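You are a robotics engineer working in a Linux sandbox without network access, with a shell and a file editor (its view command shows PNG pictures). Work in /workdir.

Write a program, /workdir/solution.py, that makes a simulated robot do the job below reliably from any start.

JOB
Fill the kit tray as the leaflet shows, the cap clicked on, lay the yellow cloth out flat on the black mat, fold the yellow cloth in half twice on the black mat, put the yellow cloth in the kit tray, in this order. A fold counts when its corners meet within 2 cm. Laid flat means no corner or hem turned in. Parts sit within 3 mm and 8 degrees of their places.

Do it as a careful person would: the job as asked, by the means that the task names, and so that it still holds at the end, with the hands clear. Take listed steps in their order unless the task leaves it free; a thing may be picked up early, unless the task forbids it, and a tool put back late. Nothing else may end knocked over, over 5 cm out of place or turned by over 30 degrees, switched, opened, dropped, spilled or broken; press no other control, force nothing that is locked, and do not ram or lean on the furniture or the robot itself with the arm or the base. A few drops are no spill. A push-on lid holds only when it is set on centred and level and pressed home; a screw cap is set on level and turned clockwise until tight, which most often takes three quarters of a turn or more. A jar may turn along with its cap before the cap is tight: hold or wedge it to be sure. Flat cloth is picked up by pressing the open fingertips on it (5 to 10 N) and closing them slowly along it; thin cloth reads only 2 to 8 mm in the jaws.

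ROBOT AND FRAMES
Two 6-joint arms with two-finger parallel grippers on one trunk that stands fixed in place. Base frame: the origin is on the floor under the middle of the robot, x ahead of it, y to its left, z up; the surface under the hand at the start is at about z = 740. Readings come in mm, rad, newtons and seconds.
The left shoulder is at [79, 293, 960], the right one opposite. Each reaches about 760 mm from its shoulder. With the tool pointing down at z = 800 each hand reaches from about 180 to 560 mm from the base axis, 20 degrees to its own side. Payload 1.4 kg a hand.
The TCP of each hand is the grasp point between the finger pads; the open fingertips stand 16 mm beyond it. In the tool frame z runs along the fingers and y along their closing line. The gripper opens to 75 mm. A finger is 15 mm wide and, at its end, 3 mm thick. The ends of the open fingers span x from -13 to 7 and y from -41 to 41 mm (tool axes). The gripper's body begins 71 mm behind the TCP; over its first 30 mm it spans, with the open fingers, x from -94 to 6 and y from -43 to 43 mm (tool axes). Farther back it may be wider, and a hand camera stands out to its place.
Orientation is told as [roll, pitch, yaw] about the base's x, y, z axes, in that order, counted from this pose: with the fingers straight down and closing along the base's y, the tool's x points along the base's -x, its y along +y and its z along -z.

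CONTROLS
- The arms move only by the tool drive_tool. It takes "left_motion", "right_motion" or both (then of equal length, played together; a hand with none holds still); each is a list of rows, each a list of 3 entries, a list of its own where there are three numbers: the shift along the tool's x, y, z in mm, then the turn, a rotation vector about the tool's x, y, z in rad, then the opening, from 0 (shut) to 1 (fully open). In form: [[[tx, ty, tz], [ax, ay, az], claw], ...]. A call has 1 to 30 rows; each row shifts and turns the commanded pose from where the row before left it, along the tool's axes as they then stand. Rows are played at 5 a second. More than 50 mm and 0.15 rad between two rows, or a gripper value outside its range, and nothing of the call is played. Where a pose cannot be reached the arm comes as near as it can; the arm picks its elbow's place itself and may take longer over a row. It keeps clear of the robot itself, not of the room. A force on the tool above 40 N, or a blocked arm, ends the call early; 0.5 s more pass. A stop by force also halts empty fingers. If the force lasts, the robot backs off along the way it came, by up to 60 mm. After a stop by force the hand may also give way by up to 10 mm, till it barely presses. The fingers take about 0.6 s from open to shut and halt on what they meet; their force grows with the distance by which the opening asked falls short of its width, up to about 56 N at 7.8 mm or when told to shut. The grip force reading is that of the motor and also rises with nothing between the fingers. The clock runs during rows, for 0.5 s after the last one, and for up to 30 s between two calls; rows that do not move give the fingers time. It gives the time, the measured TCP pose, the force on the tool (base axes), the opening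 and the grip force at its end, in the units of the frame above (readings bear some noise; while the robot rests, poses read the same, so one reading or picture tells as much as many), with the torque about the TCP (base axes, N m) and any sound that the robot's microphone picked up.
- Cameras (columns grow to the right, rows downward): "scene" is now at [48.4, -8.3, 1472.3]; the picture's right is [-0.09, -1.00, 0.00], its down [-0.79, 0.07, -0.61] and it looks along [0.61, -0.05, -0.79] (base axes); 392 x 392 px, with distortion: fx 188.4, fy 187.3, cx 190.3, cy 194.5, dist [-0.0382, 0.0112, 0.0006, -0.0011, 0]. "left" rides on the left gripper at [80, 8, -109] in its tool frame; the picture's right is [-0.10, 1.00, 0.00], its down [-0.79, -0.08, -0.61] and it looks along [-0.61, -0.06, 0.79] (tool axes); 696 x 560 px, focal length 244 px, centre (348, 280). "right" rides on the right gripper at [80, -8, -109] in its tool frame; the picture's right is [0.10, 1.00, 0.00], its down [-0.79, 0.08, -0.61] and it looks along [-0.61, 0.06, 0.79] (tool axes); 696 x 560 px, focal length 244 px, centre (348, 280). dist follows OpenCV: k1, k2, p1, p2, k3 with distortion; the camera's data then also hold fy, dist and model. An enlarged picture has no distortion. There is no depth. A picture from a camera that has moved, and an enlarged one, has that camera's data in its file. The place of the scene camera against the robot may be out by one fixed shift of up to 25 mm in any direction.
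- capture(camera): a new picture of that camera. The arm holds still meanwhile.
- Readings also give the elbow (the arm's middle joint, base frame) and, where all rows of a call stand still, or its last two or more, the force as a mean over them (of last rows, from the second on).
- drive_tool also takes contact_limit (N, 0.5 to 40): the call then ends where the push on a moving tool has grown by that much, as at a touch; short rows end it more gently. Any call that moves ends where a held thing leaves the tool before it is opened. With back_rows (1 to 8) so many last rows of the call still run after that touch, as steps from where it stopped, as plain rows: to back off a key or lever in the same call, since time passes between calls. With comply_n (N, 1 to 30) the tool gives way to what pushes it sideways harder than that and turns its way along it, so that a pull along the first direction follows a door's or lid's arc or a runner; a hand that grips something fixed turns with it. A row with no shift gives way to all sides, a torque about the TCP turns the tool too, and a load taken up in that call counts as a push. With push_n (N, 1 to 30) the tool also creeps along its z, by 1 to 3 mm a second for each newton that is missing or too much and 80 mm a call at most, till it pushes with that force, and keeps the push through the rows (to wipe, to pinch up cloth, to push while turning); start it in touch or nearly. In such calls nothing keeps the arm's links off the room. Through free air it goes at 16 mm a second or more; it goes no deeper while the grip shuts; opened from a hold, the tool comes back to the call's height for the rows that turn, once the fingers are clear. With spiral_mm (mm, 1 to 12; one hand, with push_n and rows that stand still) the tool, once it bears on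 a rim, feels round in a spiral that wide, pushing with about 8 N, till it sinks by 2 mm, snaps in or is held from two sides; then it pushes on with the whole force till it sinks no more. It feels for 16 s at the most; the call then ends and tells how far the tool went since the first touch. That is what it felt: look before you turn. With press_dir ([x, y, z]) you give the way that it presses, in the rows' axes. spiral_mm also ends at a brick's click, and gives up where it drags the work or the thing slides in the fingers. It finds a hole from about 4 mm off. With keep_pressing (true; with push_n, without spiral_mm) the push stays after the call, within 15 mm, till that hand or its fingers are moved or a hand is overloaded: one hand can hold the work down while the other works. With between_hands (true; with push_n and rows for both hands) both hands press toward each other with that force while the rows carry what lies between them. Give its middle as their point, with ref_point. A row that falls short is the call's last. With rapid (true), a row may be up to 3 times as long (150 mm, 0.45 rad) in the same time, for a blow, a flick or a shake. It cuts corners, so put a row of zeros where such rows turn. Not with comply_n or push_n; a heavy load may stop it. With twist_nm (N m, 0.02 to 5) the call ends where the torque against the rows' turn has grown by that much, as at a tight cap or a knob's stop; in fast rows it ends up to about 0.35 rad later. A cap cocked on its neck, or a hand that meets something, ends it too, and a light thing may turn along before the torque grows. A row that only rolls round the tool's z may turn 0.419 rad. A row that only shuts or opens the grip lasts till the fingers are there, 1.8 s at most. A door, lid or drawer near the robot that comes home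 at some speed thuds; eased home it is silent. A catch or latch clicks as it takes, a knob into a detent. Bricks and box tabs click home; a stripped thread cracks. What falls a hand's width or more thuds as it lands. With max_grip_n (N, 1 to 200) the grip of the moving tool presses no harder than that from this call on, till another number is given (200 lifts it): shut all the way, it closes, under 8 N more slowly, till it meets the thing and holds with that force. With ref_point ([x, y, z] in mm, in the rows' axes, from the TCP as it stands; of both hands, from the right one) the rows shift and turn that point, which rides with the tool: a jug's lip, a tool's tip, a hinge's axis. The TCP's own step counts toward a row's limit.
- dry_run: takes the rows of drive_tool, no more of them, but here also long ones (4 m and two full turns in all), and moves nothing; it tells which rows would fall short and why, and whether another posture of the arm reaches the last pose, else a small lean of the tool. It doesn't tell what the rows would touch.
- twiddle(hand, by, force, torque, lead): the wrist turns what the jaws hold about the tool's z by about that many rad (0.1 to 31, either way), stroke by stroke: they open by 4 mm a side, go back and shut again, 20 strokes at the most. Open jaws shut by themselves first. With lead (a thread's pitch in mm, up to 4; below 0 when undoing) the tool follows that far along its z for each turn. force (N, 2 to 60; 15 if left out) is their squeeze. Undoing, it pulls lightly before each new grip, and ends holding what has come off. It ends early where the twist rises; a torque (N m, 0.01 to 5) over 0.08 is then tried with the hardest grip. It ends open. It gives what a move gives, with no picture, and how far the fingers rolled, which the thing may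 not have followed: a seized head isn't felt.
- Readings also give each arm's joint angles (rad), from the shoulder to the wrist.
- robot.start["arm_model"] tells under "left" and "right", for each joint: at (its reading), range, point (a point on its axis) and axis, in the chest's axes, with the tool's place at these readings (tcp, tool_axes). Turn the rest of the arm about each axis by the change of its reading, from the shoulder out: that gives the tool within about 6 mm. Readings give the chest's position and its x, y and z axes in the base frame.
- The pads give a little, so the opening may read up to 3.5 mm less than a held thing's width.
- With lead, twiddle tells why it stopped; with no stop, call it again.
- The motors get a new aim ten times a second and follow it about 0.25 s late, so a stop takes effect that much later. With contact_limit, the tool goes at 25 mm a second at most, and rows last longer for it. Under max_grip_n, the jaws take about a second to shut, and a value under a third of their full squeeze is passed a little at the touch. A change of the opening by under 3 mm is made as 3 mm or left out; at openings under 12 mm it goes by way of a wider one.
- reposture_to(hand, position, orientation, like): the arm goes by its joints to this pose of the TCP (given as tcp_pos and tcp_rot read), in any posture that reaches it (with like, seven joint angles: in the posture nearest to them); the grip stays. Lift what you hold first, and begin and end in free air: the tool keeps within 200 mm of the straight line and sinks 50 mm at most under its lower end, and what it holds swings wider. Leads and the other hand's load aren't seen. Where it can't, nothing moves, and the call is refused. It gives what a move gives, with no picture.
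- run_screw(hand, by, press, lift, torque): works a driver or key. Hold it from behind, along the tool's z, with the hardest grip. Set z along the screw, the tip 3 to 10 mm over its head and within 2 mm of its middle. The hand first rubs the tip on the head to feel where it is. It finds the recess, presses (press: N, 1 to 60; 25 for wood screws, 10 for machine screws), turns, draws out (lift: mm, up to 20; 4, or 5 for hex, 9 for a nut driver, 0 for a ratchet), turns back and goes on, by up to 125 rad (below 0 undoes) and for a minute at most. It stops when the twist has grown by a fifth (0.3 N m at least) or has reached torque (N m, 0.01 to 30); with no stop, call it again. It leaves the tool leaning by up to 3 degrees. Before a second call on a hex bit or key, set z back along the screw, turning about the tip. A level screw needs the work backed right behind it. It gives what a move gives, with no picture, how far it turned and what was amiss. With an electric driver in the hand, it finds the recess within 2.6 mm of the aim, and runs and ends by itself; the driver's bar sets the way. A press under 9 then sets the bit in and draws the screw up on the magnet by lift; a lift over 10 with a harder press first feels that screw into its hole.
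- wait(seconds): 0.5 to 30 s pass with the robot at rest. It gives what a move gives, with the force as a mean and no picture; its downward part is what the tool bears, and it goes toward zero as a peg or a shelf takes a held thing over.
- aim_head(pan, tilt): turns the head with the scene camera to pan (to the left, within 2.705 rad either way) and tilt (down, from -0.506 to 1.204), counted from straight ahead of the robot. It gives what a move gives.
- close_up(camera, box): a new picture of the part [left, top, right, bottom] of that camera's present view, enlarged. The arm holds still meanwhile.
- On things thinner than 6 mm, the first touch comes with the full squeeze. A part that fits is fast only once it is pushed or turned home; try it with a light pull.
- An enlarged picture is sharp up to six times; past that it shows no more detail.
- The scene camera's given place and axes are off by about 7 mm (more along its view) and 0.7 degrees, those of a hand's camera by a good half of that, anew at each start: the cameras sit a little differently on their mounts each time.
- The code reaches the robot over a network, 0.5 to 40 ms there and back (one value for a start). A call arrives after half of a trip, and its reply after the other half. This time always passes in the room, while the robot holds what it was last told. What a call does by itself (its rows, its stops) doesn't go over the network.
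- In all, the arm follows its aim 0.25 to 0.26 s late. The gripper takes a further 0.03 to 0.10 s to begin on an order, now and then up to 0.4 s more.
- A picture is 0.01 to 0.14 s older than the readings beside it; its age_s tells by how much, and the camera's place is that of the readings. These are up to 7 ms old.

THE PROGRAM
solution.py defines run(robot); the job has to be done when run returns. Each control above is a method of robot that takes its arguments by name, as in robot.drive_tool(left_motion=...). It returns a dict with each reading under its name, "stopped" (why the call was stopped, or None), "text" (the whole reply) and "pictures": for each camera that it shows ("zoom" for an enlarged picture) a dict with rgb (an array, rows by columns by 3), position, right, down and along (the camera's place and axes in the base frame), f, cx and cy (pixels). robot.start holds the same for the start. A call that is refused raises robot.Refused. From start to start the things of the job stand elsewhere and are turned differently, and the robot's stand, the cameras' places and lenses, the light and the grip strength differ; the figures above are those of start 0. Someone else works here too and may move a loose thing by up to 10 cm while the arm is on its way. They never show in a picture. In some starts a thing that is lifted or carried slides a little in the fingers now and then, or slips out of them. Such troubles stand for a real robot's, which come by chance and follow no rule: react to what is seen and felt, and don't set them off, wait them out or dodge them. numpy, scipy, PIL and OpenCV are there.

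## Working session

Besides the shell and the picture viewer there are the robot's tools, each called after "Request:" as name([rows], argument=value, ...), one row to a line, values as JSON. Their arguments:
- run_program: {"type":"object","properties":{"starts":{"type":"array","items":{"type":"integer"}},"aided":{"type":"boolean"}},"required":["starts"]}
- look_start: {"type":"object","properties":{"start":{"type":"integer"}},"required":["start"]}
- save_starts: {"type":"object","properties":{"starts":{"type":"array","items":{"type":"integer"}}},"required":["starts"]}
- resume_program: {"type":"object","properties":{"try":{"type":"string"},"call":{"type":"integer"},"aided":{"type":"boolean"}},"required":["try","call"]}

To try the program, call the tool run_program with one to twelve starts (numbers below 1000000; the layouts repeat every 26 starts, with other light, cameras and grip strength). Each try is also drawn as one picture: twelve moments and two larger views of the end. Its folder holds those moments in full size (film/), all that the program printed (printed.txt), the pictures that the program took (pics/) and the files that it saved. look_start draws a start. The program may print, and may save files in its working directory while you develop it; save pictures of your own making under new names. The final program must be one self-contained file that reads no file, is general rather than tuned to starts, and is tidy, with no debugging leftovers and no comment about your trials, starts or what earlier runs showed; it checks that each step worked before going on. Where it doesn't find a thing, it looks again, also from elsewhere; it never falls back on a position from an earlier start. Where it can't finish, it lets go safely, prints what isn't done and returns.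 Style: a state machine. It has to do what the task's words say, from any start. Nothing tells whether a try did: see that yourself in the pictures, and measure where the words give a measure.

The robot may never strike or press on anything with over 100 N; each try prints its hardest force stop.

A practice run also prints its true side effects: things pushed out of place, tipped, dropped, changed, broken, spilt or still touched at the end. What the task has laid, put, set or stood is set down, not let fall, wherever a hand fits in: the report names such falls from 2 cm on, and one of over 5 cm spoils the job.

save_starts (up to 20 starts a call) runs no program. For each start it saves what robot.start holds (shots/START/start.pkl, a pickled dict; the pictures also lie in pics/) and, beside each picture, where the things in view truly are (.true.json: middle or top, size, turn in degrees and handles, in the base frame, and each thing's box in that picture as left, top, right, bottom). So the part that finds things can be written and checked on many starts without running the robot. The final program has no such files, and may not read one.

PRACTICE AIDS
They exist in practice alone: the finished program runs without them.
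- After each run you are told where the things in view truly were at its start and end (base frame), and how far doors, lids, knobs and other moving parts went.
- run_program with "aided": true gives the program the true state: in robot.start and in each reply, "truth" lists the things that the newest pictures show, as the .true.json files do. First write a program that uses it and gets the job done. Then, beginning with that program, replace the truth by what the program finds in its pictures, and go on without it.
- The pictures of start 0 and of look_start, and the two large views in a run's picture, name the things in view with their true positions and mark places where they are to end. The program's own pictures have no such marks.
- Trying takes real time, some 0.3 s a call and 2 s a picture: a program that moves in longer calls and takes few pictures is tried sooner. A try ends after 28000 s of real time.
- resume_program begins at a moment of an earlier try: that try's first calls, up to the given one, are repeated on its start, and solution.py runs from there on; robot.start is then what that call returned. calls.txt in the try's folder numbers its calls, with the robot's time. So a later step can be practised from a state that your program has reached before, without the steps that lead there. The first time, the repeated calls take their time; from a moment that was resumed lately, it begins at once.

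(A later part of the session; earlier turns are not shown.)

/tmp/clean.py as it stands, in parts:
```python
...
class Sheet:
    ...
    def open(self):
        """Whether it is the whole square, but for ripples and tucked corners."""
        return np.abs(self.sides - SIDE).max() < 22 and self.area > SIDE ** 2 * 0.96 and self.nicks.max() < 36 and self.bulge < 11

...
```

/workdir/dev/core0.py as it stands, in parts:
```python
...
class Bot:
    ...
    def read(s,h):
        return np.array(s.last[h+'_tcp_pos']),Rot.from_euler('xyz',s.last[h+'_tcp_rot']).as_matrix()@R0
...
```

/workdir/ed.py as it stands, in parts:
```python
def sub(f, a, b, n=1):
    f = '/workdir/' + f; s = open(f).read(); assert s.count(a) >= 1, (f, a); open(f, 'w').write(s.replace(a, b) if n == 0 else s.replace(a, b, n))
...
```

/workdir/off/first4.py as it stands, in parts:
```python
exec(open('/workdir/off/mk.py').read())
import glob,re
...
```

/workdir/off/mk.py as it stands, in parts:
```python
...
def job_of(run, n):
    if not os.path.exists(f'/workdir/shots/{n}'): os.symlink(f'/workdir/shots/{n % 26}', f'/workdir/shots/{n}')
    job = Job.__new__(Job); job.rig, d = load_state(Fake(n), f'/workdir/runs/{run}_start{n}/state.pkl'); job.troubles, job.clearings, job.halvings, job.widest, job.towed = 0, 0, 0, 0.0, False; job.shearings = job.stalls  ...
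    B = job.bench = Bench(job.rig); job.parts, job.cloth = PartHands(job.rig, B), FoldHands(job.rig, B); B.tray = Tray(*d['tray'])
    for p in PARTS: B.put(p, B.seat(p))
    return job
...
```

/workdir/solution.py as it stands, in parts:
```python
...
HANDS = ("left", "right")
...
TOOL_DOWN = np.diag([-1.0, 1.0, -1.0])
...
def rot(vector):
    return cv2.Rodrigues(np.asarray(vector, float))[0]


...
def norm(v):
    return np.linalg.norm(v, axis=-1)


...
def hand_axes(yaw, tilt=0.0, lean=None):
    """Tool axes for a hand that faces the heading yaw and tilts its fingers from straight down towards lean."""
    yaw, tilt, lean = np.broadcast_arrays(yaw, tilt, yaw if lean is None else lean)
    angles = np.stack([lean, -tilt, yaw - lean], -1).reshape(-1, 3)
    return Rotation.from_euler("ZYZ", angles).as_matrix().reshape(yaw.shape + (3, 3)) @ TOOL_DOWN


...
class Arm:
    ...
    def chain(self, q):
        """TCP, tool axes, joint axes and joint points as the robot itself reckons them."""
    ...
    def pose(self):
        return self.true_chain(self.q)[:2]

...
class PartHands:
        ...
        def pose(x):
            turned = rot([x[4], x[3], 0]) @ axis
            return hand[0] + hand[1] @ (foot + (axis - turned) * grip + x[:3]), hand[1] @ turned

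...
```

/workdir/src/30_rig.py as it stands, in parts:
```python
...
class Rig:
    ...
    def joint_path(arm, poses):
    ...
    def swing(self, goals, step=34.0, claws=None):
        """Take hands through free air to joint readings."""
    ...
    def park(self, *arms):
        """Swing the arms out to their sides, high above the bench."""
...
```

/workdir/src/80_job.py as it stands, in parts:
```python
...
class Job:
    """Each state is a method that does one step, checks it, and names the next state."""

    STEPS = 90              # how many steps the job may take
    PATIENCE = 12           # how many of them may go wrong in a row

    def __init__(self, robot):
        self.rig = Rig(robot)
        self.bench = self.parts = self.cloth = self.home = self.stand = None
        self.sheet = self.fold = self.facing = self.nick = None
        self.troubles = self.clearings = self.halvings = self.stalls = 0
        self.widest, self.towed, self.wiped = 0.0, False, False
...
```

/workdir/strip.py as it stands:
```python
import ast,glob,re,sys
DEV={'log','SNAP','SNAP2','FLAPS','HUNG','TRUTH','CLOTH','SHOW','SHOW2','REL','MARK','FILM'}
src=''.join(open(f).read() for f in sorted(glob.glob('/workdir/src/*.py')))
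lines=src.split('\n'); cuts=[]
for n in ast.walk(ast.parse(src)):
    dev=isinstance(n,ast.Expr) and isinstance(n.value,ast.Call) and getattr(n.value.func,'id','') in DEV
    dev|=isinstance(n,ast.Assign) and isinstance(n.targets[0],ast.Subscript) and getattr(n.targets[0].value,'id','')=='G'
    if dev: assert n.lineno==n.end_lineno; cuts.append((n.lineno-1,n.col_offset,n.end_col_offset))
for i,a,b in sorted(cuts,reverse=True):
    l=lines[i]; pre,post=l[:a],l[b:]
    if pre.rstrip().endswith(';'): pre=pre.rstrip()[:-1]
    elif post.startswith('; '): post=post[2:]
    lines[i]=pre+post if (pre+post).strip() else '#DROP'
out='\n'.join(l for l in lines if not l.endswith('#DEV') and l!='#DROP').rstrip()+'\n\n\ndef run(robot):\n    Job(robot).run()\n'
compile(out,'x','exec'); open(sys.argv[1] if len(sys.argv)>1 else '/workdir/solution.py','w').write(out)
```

View /tmp/h295.png

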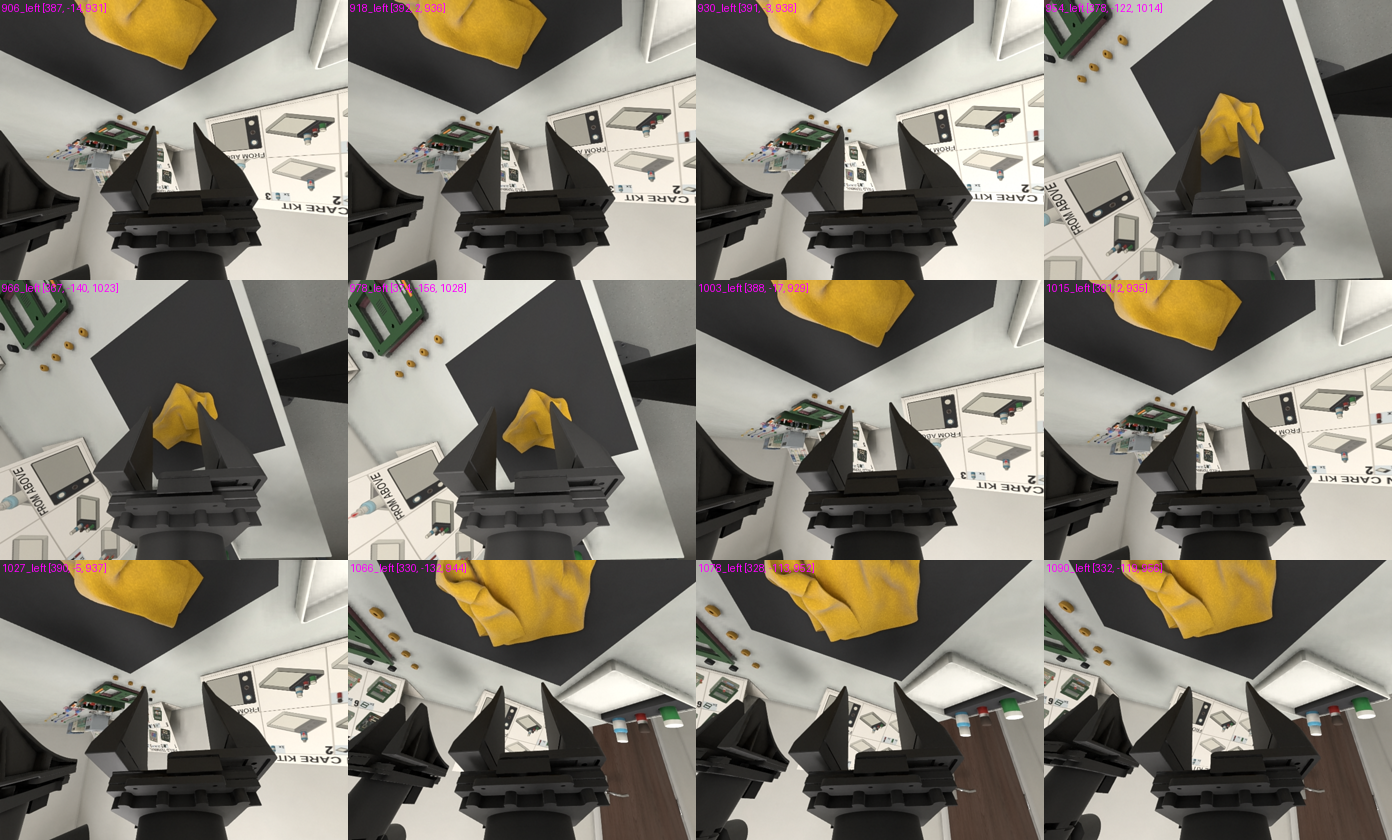

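```bash
cd /workdir && sed -n '/    def swing(/,/    def [a-z_]*(self, [a-z]*, [a-z]*, [a-z]*, /p' src/30_rig.py | head -62; sed -n '/    def row_to/,/    def rest_here/p' src/20_arm.py; grep -n "in_step\|\.command" src/*.py | cut -c1-170; python3 - <<'EOF'
import glob, os, json
for n in (295,287,293):
    fs=sorted(glob.glob(f'runs/181_start{n}/pics/*_left.json')+glob.glob(f'runs/181_start{n}/pics/*_right.json'), key=lambda f:int(os.path.basename(f).split('_')[0]))
    out=[]
    for f in fs:
        j=json.load(open(f)); k=int(os.path.basename(f).split('_')[0])
        if k<330: continue
        tip=j['position'][2]+135.4*j['along'][2]
        out.append(f"{k}{os.path.basename(f).split('_')[1][0]}:{tip:.0f}")
    print(n,' '.join(out[:60]))
EOF
awk '$4=="reposture_to"{printf "%s ", $1}' runs/181_start295/calls.txt
```

```text
    def swing(self, goals, step=34.0, claws=None):
        """Take hands through free air to joint readings."""
        self.sync(*goals)
        gaps = {arm: max(arm.gap, (claws or {}).get(arm, 0) * FULL_GAP) for arm in goals}
        paths = self.in_turns(*[[arm.aim] + (self.route(arm, goals[arm], step, gaps[arm]) if arm in goals else [])
                                for arm in self.arms])
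        if paths is None:
            raise Trouble("the arms are in each other's way")
        if not self.play({arm: paths[arm] for arm in goals}, claws):
            raise Trouble("an arm was stopped on its way: " + str(self.reply["stopped"]))
        for arm in goals:
            lag = np.clip(arm.aim - arm.q, -0.01, 0.01) * arm.lead / arm.friction
            arm.friction = np.clip(arm.friction + 0.15 * lag * arm.in_step, 0.001, 0.03)

    def park(self, *arms):
        """Swing the arms out to their sides, high above the bench."""
        for _ in range(4):
            try:
                return self.swing(dict.fromkeys(arms, np.array([-1.15, -0.1, 1.8, 1.35, 1.57, 0.0])))
            except Trouble:
                for arm in arms:
                    self.edge_away(arm)
        raise Trouble("the arms do not get clear of the work")

    def edge_away(self, arm):
        """Take a hand a short way to where it has more room."""
        (position, axes), other = arm.goal, self.other(arm)
        positions = position + 30 * np.stack(grid([-1, 0, 1], [-1, 0, 1], [0, 1]), -1)
        turns = np.tile(axes, (len(positions), 1, 1))
        gaps = ball_gap(arm.balls(positions, turns), other.balls(*other.goal)), self.clearance(positions, turns, gap=arm.gap)
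        room = np.minimum(gaps, 60).sum(0) - 1000 * (arm.rough_joints(positions, turns)[1] < 0.05)
        self.line(arm, (positions[room.argmax()], axes), step=10)

    def clearance(self, positions, axes, ignore=(), skim=0.0, gap=None, load=()):
        """For any number of hand poses, how far the hand keeps from the bench, the trunk and what stands about.

        The bench counts as lower by skim. The fingertips count only if their gap is given."""
        hand = np.vstack([Arm.HAND if gap is None else Arm.hand_balls(gap), *load])
        centres = positions[..., None, :] + hand[:, :3] @ np.swapaxes(axes, -1, -2)
        beam = self.shelf().max(0)
        gaps = [centres[..., 2] - TABLE_Z + skim, norm(np.maximum(centres - beam, 0)[..., ::2]), norm(centres[..., :2]) - 90]
        gaps += [norm(centres[..., :2] - arm.base) - 75 for arm in self.arms]
        for name, (frame, half, height) in self.obstacles.items():
            if name not in ignore:
                beyond = np.concatenate([np.abs(frame.local(centres)) - half, centres[..., 2:] - TABLE_Z - height], -1)
                gaps.append(norm(np.maximum(beyond, 0)))
        return (np.min(gaps, 0) - hand[:, 3]).min(-1)

    def allows(self, arm, positions, axes, room=0.12, clear=12.0, **options):
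    def row_to(self, q, claw):
        """The next row for drive_tool; it leads each moving joint by as much as its friction holds it back."""
        moved = q - self.aim
        self.lead = self.lead + np.minimum(np.abs(moved) / 0.004, 1) * (self.friction * np.sign(moved) - self.lead)
        self.aim, self.claw = q, float(np.clip(claw, 0, 1))
        step = twist_between(self.command, self.chain(np.clip(q + self.lead, *self.limits.T))[:2])
        step = step / max(1, norm(step[:3]) / 48, norm(step[3:]) / 0.145)
        axes, self.command = self.command[1], shifted(self.command, step)
        return [(step[:3] @ axes).tolist(), (step[3:] @ axes).tolist(), self.claw]

    def give(self, q, force):
        """How far the joints' aims must lie beyond a touch at q for the hand to push with this force."""
        position, _, axes, points = self.true_chain(q)
        return np.cross(axes, position - points) @ force / self.STIFFNESS

    def measure_links(self):
        position, tool = self.rest
        wrist = self.point[5] + self.axis[5] * ((self.point[4] - self.point[5]) @ self.axis[5])
        self.wrist = (wrist - position) @ tool
        self.lengths = norm(np.diff(np.vstack([self.point[1:4], wrist]), axis=0))
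        self.home_angles = self.link_angles(position, tool)[0]
        nudged = [self.link_angles(*self.chain(q)[:2])[0] for q in self.home + 0.05 * np.eye(6)]
        self.senses = np.sign(np.diag(wrap(nudged - self.home_angles)))

    def update(self, reply):
        name = self.name
        axes = Rotation.from_euler("xyz", reply[name + "_tcp_rot"]).as_matrix() @ TOOL_DOWN
        self.reading = (np.array(reply[name + "_tcp_pos"], float), axes)
        self.q = self.solve(self.reading, np.array(reply[name + "_joint angles"])[self.joints], self.chain)[0]
        self.gap = float(reply[name + "_finger_gap"])
        self.force = np.array(reply[name + "_contact_force"], float)

    def chain(self, q):
        """TCP, tool axes, joint axes and joint points as the robot itself reckons them."""
        turn, shift = np.eye(3), np.zeros(3)
        axes, points = np.empty((6, 3)), np.empty((6, 3))
        for i, angle in enumerate(q - self.home):
            axes[i], points[i] = turn @ self.axis[i], turn @ self.point[i] + shift
            turn = turn @ rot(self.axis[i] * angle)
            shift = points[i] - turn @ self.point[i]
        return turn @ self.rest[0] + shift, turn @ self.rest[1], axes, points

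    def levers(self, q):
        position, tool, axes, points = self.chain(q)
        arms = (position + tool @ [-25, 0, -130] - points) / 1000
        return axes[:, 1] * arms[:, 0] - axes[:, 0] * arms[:, 1]

    def true_chain(self, q):
        """The same in the world, where they truly are."""
        e = self.error
        position, tool, axes, points = self.chain(q + e[:6] + e[6:12] * self.levers(q))
        turn, pivot = rot(e[15:18]), self.point[0]
        return (turn @ (position - pivot) + pivot + e[12:15], turn @ tool, axes @ turn.T,
                (points - pivot) @ turn.T + pivot + e[12:15])

    def solve(self, pose, q, chain):
        """Joint angles near q for a pose, and whether they reach it."""
        weight = np.array([1, 1, 1, 200, 200, 200.0])
        for _ in range(25):
            position, tool, axes, points = chain(q)
            miss = twist_between((position, tool), pose) * weight
            if np.abs(miss).max() < 0.05:
                return q, True
            slope = np.vstack([np.cross(axes, position - points).T, axes.T]) * weight[:, None]
            step = np.linalg.solve(slope.T @ slope + 20 * np.eye(6), slope.T @ miss)
            moved = np.clip(q + step / max(1, np.abs(step).max() / 0.5), *self.limits.T)
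            if np.abs(moved - q).max() < 2e-4:
                return moved, np.abs(miss).max() < 0.3
            q = moved
        return q, False

    def link_angles(self, position, tool):
        """The angles that the links make for any number of poses, and whether the arm is long enough."""
        wrist = position + tool @ self.wrist - self.point[0]
        azimuth = np.arctan2(wrist[..., 1], wrist[..., 0])
        out = np.stack([np.cos(azimuth), np.sin(azimuth), 0 * azimuth], -1)
        across = np.cross(UP, out)
        fingers = tool[..., 2]
        bend = np.sum(fingers * across, -1)
        hand = unit(fingers - bend[..., None] * across)
        hinge = np.cross(across, hand)
        upper, fore, palm = self.lengths
        span = wrist - palm * hand + self.point[0] - self.point[1, 2] * UP
        span = np.sum((span - np.r_[self.base, 0]) * out, -1) - norm(self.point[1, :2] - self.base), span[..., 2]
        cosine = (span[0] ** 2 + span[1] ** 2 - upper ** 2 - fore ** 2) / (2 * upper * fore)
        elbow = np.arccos(np.clip(cosine, -1, 1))
        shoulder = np.arctan2(*span) - np.arctan2(fore * np.sin(elbow), upper + fore * np.cos(elbow))
        pitch = np.arctan2(np.sum(hand * out, -1), hand[..., 2]) - shoulder - elbow
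        roll = np.arctan2(-np.sum(hinge * tool[..., 1], -1), np.sum(hinge * tool[..., 0], -1))
        return np.stack([azimuth, shoulder, elbow, pitch, np.arcsin(np.clip(bend, -1, 1)), roll], -1), np.abs(cosine) < 1

    def rough_joints(self, position, tool):
        """Joint readings, to a degree or so, for any number of true poses, and the room that they leave."""
        turn = rot(self.error[15:18])
        position = (position - self.point[0] - self.error[12:15]) @ turn + self.point[0]
        angles, within = self.link_angles(position, turn.T @ tool)
        q = self.home + self.senses * wrap(angles - self.home_angles) - self.error[:6]
        leans = np.cumsum(angles[..., 1:3], -1)
        out = norm(self.point[1, :2] - self.base) + np.sin(leans) @ self.lengths[:2]
        ahead = self.base[0] + out * np.cos(angles[..., 0]) - BEAM_FRONT
        above = self.point[1, 2] - self.point[0, 2] + 20 + np.cos(leans) @ self.lengths[:2]
        wrist_room = (np.hypot(np.maximum(ahead, 0), np.maximum(above, 0)) - 45) / 100
        return q, np.where(within, np.minimum(self.room(q), np.where(wrist_room < 0.2, wrist_room, np.inf)), -1.0)

    def reach(self, pose, margin=0.06):
        """Joint readings that truly give this pose with room to spare, or None."""
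        q, room = self.rough_joints(*pose)
        if room < margin - 0.1:
            return None
        q, reached = self.solve(pose, np.clip(q, *self.limits.T), self.true_chain)
        return q if reached and self.room(q) >= margin else None

    def room(self, q):
        """How far the joints are from their ends, and the elbow from being stretched."""
        ends = np.minimum(q - self.limits[:, 0], self.limits[:, 1] - q)
        return np.minimum(ends.min(-1), q[..., 2] - 0.3)

    @property
    def pose(self):
        return self.true_chain(self.q)[:2]

    @property
    def goal(self):
        """Where the hand was last sent."""
        return self.true_chain(self.aim)[:2]

    @property
    def camera_mount(self):
        return shifted(self.mount, self.error[18:])

    def camera(self, pose):
        position, axes = self.camera_mount
        return pose[0] + pose[1] @ position, pose[1] @ axes

    def place(self, view):
        """Give a picture of this hand's camera its true pose, and the hand's."""
        view.hand = self.true_chain(view.q)[:2]
        view.position, view.axes = self.camera(view.hand)

    def joints_in(self, view):
        """The joint readings at which a picture of this hand's camera was taken."""
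        axes = view.axes @ self.mount[1].T
        return self.solve((view.position - axes @ self.mount[0], axes), self.q, self.chain)[0]

    def camera_slope(self, q):
        """The camera's pose, and how it changes with each of the errors."""
        position, tool, axes, points = self.true_chain(q)
        camera = self.camera((position, tool))
        joints = np.vstack([np.cross(axes, camera[0] - points).T, axes.T])
        base = np.eye(6)
        base[:3, 3:] = np.cross(np.eye(3), camera[0] - points[0]).T
        return camera, np.hstack([joints, joints * self.levers(q), base, np.kron(np.eye(2), tool)])

    def note(self, q, camera, information):
        play = np.diag(self.PLAY ** 2)
        self.sightings.append((q, camera, np.linalg.solve(np.eye(6) + information @ play, information)))

    def agreeing(self):
        """How many of the sightings the calibration explains."""
        misses = [(twist_between(self.camera_slope(q)[0], camera), information) for q, camera, information in self.sightings]
        return sum(miss @ information @ miss < 60 for miss, information in misses)

    def refit(self):
        """Fit the errors to the sightings; those that disagree with the rest count less and less."""
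        for tolerance in (1e5, 1e4, 1e3, 300, 100, 30, 30):
            normal = np.diag(self.SPREAD ** -2.0)
            pull = normal @ (self.USUAL - self.error)
            for q, camera, information in self.sightings:
                reckoned, slope = self.camera_slope(q)
                miss = twist_between(reckoned, camera)
                weighted = slope.T @ information / (1 + miss @ information @ miss / tolerance) ** 2
                normal, pull = normal + weighted @ slope, pull + weighted @ miss
            if self.tip_rays is not None:
                miss = self.tip_misfit(self.error[18:])
                slope = np.zeros((len(miss), len(self.error)))
                slope[:, 18:] = np.array([(self.tip_misfit(self.error[18:] + d) - miss) / 1e-4
                                          for d in np.eye(6) * 1e-4]).T
                normal, pull = normal + slope.T @ slope, pull - slope.T @ miss
            self.doubt = np.linalg.inv(normal)
            self.error = self.error + self.doubt @ pull

    def tip_directions(self, twist):
        """Where the open fingertips' near corners lie for a camera that sits off its mount by twist."""
        position, axes = shifted(self.mount, twist)
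        local = (np.array([[6.0, -38.7, TIP], [6.0, 38.7, TIP]]) - position) @ axes
        return local[:, :2] / local[:, 2:]

    def tip_misfit(self, twist):
        return (self.tip_directions(twist) - self.tip_rays).ravel() / 0.001

    def fingers(self, gap):
        """Corner points, in the tool's axes, of the two fingers and of the gripper's body."""
        finger = np.array([[6, 0, TIP], [6, 3, TIP], [-13, 0, TIP], [-13, 3, TIP],
                           [8, 0, -62], [8, 20, -62], [-50, 0, -62], [-50, 20, -62]]) + [0, gap / 2, 0]
        body = np.array(list(itertools.product([8, -94], [-58, 58], [-62, -135])), float)
        return finger, finger * [1, -1, 1], body

    def outline(self, pose, gap=FULL_GAP):
        """Points on the fingers, the gripper's body and the camera, in the world."""
        camera = self.mount[0] + np.array(list(itertools.product([-22, 22], repeat=3)))
        return pose[0] + np.vstack(self.fingers(gap) + (camera,)) @ pose[1].T

    def hulls(self):
        """Point sets whose convex hulls cover the whole arm as it stands."""
        position, tool, _, points = self.true_chain(self.q)
        cube = np.array(list(itertools.product([-1, 1], repeat=3)), float)
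        hulls = [position + part @ tool.T for part in self.fingers(self.gap)]
        mount = position + tool @ [-10, 0, -125]
        links = [(points[0], points[1], 50), (points[1], points[2], 42), (points[2], points[3], 50),
                 (points[3], points[4], 42), (points[4], position + tool @ [-44, 0, -100], 32),
                 (mount, position + tool @ self.mount[0], 20)]
        return hulls + [np.vstack([a + cube * size, b + cube * size]) for a, b, size in links]

    @classmethod
    def hand_balls(cls, gap):
        """Like HAND, with the fingers as they stand at this gap."""
        finger = cls.FINGER + [0, gap / 2, 0, 0]
        return np.vstack([finger, finger * [1, -1, 1, 1], cls.HAND[2:]])

    def balls(self, positions, axes, gap=None):
        """Centres and radii of balls that cover the arm, for any number of its hand's poses.

        They fit the fingers closely if their gap is given."""
        azimuth, shoulder, elbow = np.moveaxis(self.link_angles(positions - self.error[12:15], axes)[0][..., :3, None], -2, 0)
        out = np.concatenate([np.cos(azimuth), np.sin(azimuth), 0 * azimuth], -1)
        joints = [np.r_[self.base, self.point[1, 2]] + self.error[12:15] + out * norm(self.point[1, :2] - self.base)]
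        for length, angle in zip(self.lengths, (shoulder, shoulder + elbow)):
            joints.append(joints[-1] + length * (np.sin(angle) * out + np.cos(angle) * UP))
        wrist = positions + axes @ self.wrist
        palm = unit(wrist - joints[2])
        motor = wrist + 63 * np.cross(palm, np.cross(UP, out))
        hand = np.vstack([self.HAND, [0, 0, 0, 25]]) if gap is None else self.hand_balls(gap)
        hand = hand[hand[:, 2] > -160]
        centres = [np.linspace(*joints[:2], 4, False, axis=-2), np.linspace(*joints[1:], 7, axis=-2),
                   np.stack([wrist, wrist - 55 * palm, motor], -2), positions[..., None, :] + hand[:, :3] @ np.swapaxes(axes, -1, -2)]
        return np.concatenate(centres, -2), np.r_[np.full(10, 40.0), 45, 40, 47, 37, hand[:, 3]]


def ball_gap(first, second):
    """How far apart two sets of balls are; either may be any number of such sets."""
    squares = [np.sum(centres ** 2, -1) for centres, _ in (first, second)]
    distances = squares[0][..., :, None] + squares[1][..., None, :] - 2 * first[0] @ np.swapaxes(second[0], -1, -2)
    return (np.sqrt(np.abs(distances)) - first[1][:, None] - second[1]).min((-2, -1))
src/20_arm.py:48:        self.command, self.in_step = self.reading, False
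src/20_arm.py:66:        step = twist_between(self.command, self.chain(np.clip(q + self.lead, *self.limits.T))[:2])
src/20_arm.py:68:        axes, self.command = self.command[1], shifted(self.command, step)
src/30_rig.py:54:            if arm.in_step:
src/30_rig.py:65:            arm.command, arm.lead, arm.in_step = (position, axes), np.zeros(6), not self.reply["stopped"]
src/30_rig.py:179:            arm.friction = np.clip(arm.friction + 0.15 * lag * arm.in_step, 0.001, 0.03)
295 391l:819 402r:842 437l:825 447r:825 476l:821 486r:827 509l:822 521r:828 556l:765 557r:779 906l:893 918l:900 930l:902 954l:885 966l:895 978l:900 1003l:893 1015l:898 1027l:900 1066l:885 1078l:892 1090l:898 1115l:885 1127l:890 1139l:892 1163l:892 1175l:892 1203l:906 1215l:914 1227l:914 1252l:891 1264l:870 1276l:874 1300l:889 1312l:894 1324l:895 1363l:895 1376l:912 1388l:925
287 330r:818 377l:759 378r:761 407l:823 417r:818 442l:826 451r:820 492l:819 503r:817 529l:820 550l:816 559r:818 599l:820 609r:819 633l:816 652l:815 662r:815 685l:820 708l:824 717r:818 742l:826 752r:819 794l:811 805r:824 831l:814 842r:814 868l:820 888l:814 898r:816 924r:881 928l:820 950l:818 961r:822 984l:818 1005l:816 1014r:830 1023r:811 1061l:816 1070r:825 1088l:818 1100r:824 1118l:814 1129r:828 1147l:809 1176l:818 1185r:819 1209l:815 1221r:827 1230r:816
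293 332l:926 337l:819 350r:823 379l:825 392r:816 401r:806 424r:897 430l:825 443r:817 490l:821 504r:817 529r:868 535l:823 548r:816 633l:822 646r:818 671l:822 681r:817 723l:827 732r:815 763l:827 776l:822 787r:820 815l:828 826r:816 854l:824 865r:813 905l:829 914r:817 940l:825 949r:820 1000l:772 1001r:766
1 2 381 382 412 425 482 483 598 643 645 705 753 810 813 816 
```

```bash
cd /workdir && cp -r src src_v181 && python3 - <<'EOF'
from ed import *
sub('src/30_rig.py', '''        """Take hands through free air to joint readings."""
''', '''        """Take hands through free air to joint readings; a hand that ends far off gets an absolute aim before its next swing."""
''')
sub('src/30_rig.py', '''        for arm in goals:
            lag = np.clip(''', '''        for arm in goals:
            arm.in_step = arm.in_step and norm(arm.pose[0] - arm.goal[0]) < 25
            lag = np.clip(''')
sub('src/80_job.py', 'STEPS = 90  ', 'STEPS = 180 ')
EOF
cat > /tmp/t21.py <<'EOF'
exec(open('/workdir/off/mk.py').read())
job = job_of(180, 285); rig = job.rig
class Bot:
    """Follows relative rows exactly, from a commanded pose that can be put out of step."""
    Refused = RuntimeError
    def __init__(s): s.cmd = {a.name: a.command for a in rig.arms}; s.calls = []
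    def reply(s):
        r = dict(stopped=None, text='', clock=0)
        for a in rig.arms:
            p, ax = s.cmd[a.name]; q = np.zeros(7); q[a.joints] = a.aim
            r |= {a.name + '_tcp_pos': p, a.name + '_tcp_rot': Rotation.from_matrix(ax @ TOOL_DOWN).as_euler('xyz'), a.name + '_joint angles': q, a.name + '_finger_gap': 75, a.name + '_contact_force': [0, 0, 0]}
        return r
    def drive_tool(s, **k):
        s.calls.append('drive')
        for n in HANDS:
            for t, w, _ in k.get(n + '_motion', []):
                p, ax = s.cmd[n]; s.cmd[n] = (p + ax @ t, ax @ rot(w))
        return s.reply()
    def reposture_to(s, hand, position, orientation, like):
        s.calls.append('reposture ' + hand); s.cmd[hand] = (np.array(position), Rotation.from_euler('xyz', orientation).as_matrix() @ TOOL_DOWN); return s.reply()
for a in rig.arms: a.command, a.in_step = a.chain(a.aim)[:2], True
bot = rig.robot = Bot()
def show(tag): print(tag, [(a.name, bool(a.in_step), round(norm(a.pose[0] - a.goal[0]), 1)) for a in rig.arms], bot.calls); bot.calls = []
goal = lambda: {rig.left: rig.joint_path(rig.left, [(np.array([400, 50, 830.]), hand_axes(-0.5, 0.2))])[0]}
rig.park(*rig.arms); show('park'); rig.swing(goal()); show('swing')
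p, ax = bot.cmd['left']; bot.cmd['left'] = (p + [0, 0, 70], ax)
rig.park(*rig.arms); show('park, offset'); rig.swing(goal()); show('swing')
EOF
python3 /tmp/t21.py 2>&1 | tail -6; python3 strip.py && python3 off/names.py solution.py; diff sol_181.py solution.py; grep -n "in_step" solution.py | cut -c1-140
```

```text
park [('left', True, np.float64(1.4)), ('right', True, np.float64(1.3))] ['drive']
swing [('left', True, np.float64(1.1)), ('right', True, np.float64(1.3))] ['drive']
park, offset [('left', False, np.float64(73.1)), ('right', True, np.float64(1.3))] ['drive']
swing [('left', True, np.float64(1.0)), ('right', True, np.float64(1.3))] ['reposture left', 'drive']
undefined []
unused []
unused names []
unused attrs []
780c780
<         """Take hands through free air to joint readings."""
---
>         """Take hands through free air to joint readings; a hand that ends far off gets an absolute aim before its next swing."""
789a790
>             arm.in_step = arm.in_step and norm(arm.pose[0] - arm.goal[0]) < 25
3000c3001
<     STEPS = 90              # how many steps the job may take
---
>     STEPS = 180             # how many steps the job may take
357:        self.command, self.in_step = self.reading, False
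666:            if arm.in_step:
677:            arm.command, arm.lead, arm.in_step = (position, axes), np.zeros(6), not self.reply["stopped"]
790:            arm.in_step = arm.in_step and norm(arm.pose[0] - arm.goal[0]) < 25
792:            arm.friction = np.clip(arm.friction + 0.15 * lag * arm.in_step, 0.001, 0.03)
```

Request:
run_program(starts=[312], aided=false)

```text
start 312: the program ran to its end; ended at 704 s after 528 calls; force stops 0; side effects: none; picture: runs/182_start312/film.png
truly, at the start (base frame, mm): screen spray middle [591.0, -107.0, 784.0], turned 45.0 degrees; dust brush middle [651.0, -20.0, 776.0], turned -88.0 degrees; swab tube middle [415.0, -90.0, 773.0], turned 63.0 degrees; spray cap middle [590.0, -185.0, 753.0], turned 167.0 degrees; yellow cloth middle [351.0, 150.0, 757.0], its own corners [[366.0, 262.0, 742.0], [384.0, 178.0, 741.0], [425.0, 74.0, 741.0], [253.0, 154.0, 741.0]], 32% lying open; black mat top [422.0, -135.0, 740.0], turned -90.0 degrees; kit tray top [545.0, 154.0, 744.0], turned -90.0 degrees; kit tray middle [545.0, 185.0, 755.0], turned -90.0 degrees; thumb nut middle [555.0, -355.0, 745.0], turned -90.0 degrees; thumb nut middle [607.0, -355.0, 745.0], turned -90.0 degrees
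truly, at the end (base frame, mm): screen spray middle [598.0, 275.0, 787.0], turned 124.0 degrees; dust brush middle [539.0, 275.0, 780.0], turned -2.0 degrees; swab tube middle [483.0, 275.0, 777.0], turned 132.0 degrees; spray cap middle [598.0, 275.0, 823.0], turned -164.0 degrees; yellow cloth middle [546.0, 150.0, 749.0], its own corners [[613.0, 92.0, 745.0], [616.0, 100.0, 749.0], [606.0, 89.0, 749.0], [605.0, 90.0, 745.0]], 27% lying open; black mat top [422.0, -135.0, 740.0], turned -90.0 degrees; kit tray top [542.0, 153.0, 744.0], turned -90.0 degrees
```

View /workdir/runs/182_start312/film.png

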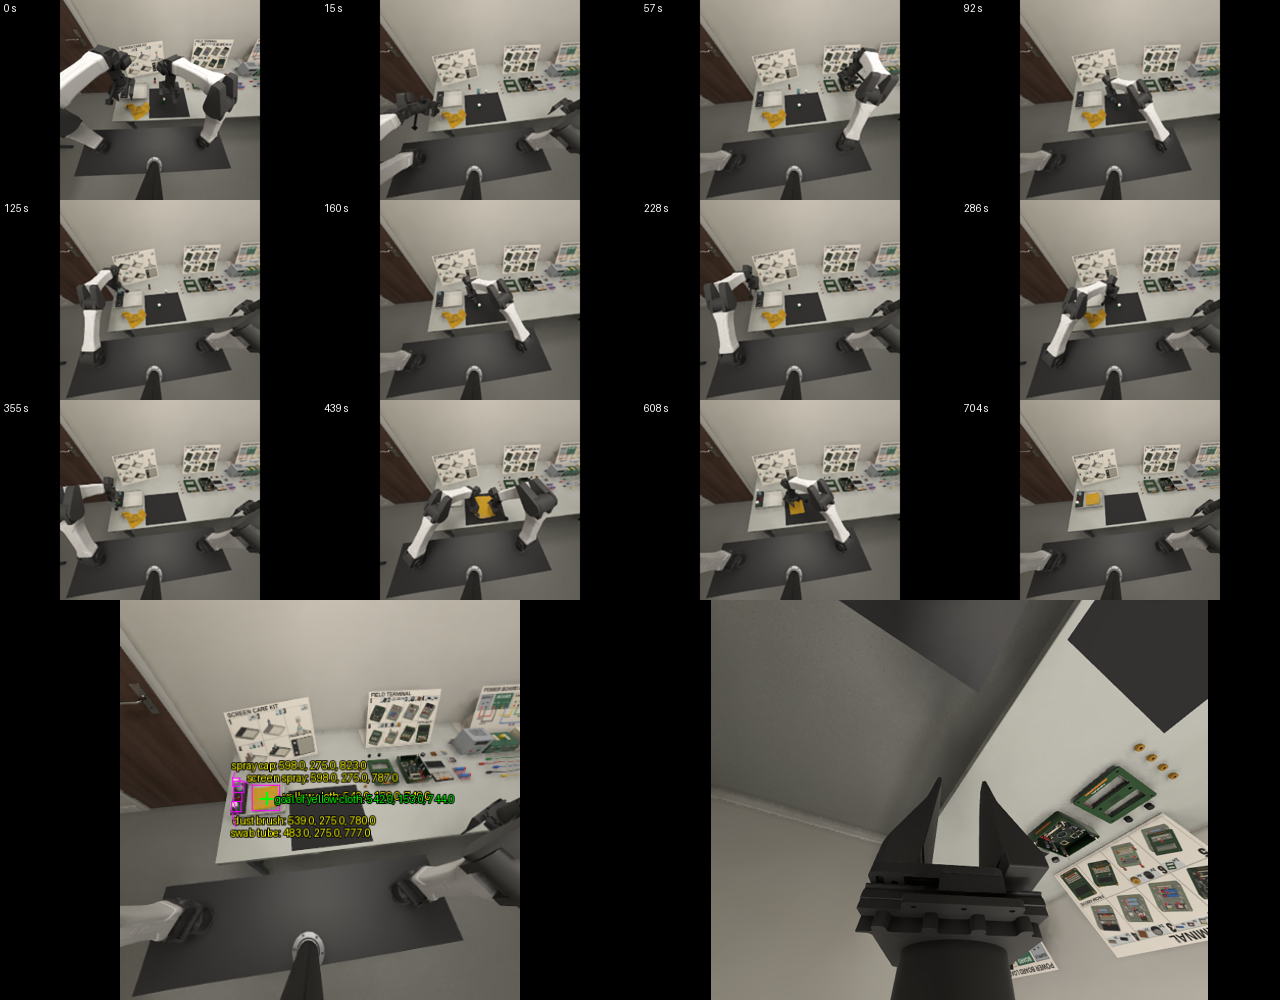

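```bash
cd /workdir && python3 - <<'EOF'
import numpy as np
C={286:[[602,84,747],[604,86,749],[598,82,752],[600,86,745]],288:[[453,434,746],[441,428,748],[439,425,745],[440,423,751]],289:[[634,-156,746],[644,-153,748],[642,-155,750],[635,-154,745]],290:[[498,473,745],[485,452,746],[498,469,756],[497,473,747]],291:[[641,-151,748],[625,-145,749],[633,-146,745],[624,-149,745]],292:[[614,-148,745],[628,-153,752],[636,-156,745],[616,-147,752]],293:[[563,52,751],[555,48,750],[551,37,745],[551,39,753]],296:[[607,99,747],[601,95,749],[600,87,747],[601,86,749]],297:[[608,90,746],[606,91,745],[602,87,752],[607,90,750]],312:[[613,92,745],[616,100,749],[606,89,749],[605,90,745]]}
print({n:round(float(np.linalg.norm(np.array(c)[:,None]-c,axis=-1).max()),1) for n,c in C.items()})
EOF
python3 strip.py /tmp/final.py && cmp /tmp/final.py solution.py && echo same; cat runs/182_start312/printed.txt | tail -2; grep -nE "^import|^from|print\(" solution.py
```

```text
{286: 8.3, 288: 17.7, 289: 10.6, 290: 24.7, 291: 17.4, 292: 23.4, 293: 20.1, 296: 14.5, 297: 9.0, 312: 15.4}
same
6:import contextlib
7:import copy
8:import functools
9:import itertools
11:import cv2
12:import numpy as np
13:from scipy import ndimage, optimize
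14:from scipy.spatial.transform import Rotation
15:from scipy.special import expit
3031:        print(f"Stopped in the step '{state}', as {reason}. Not done: {', '.join(self.left_to_do())}.")
```

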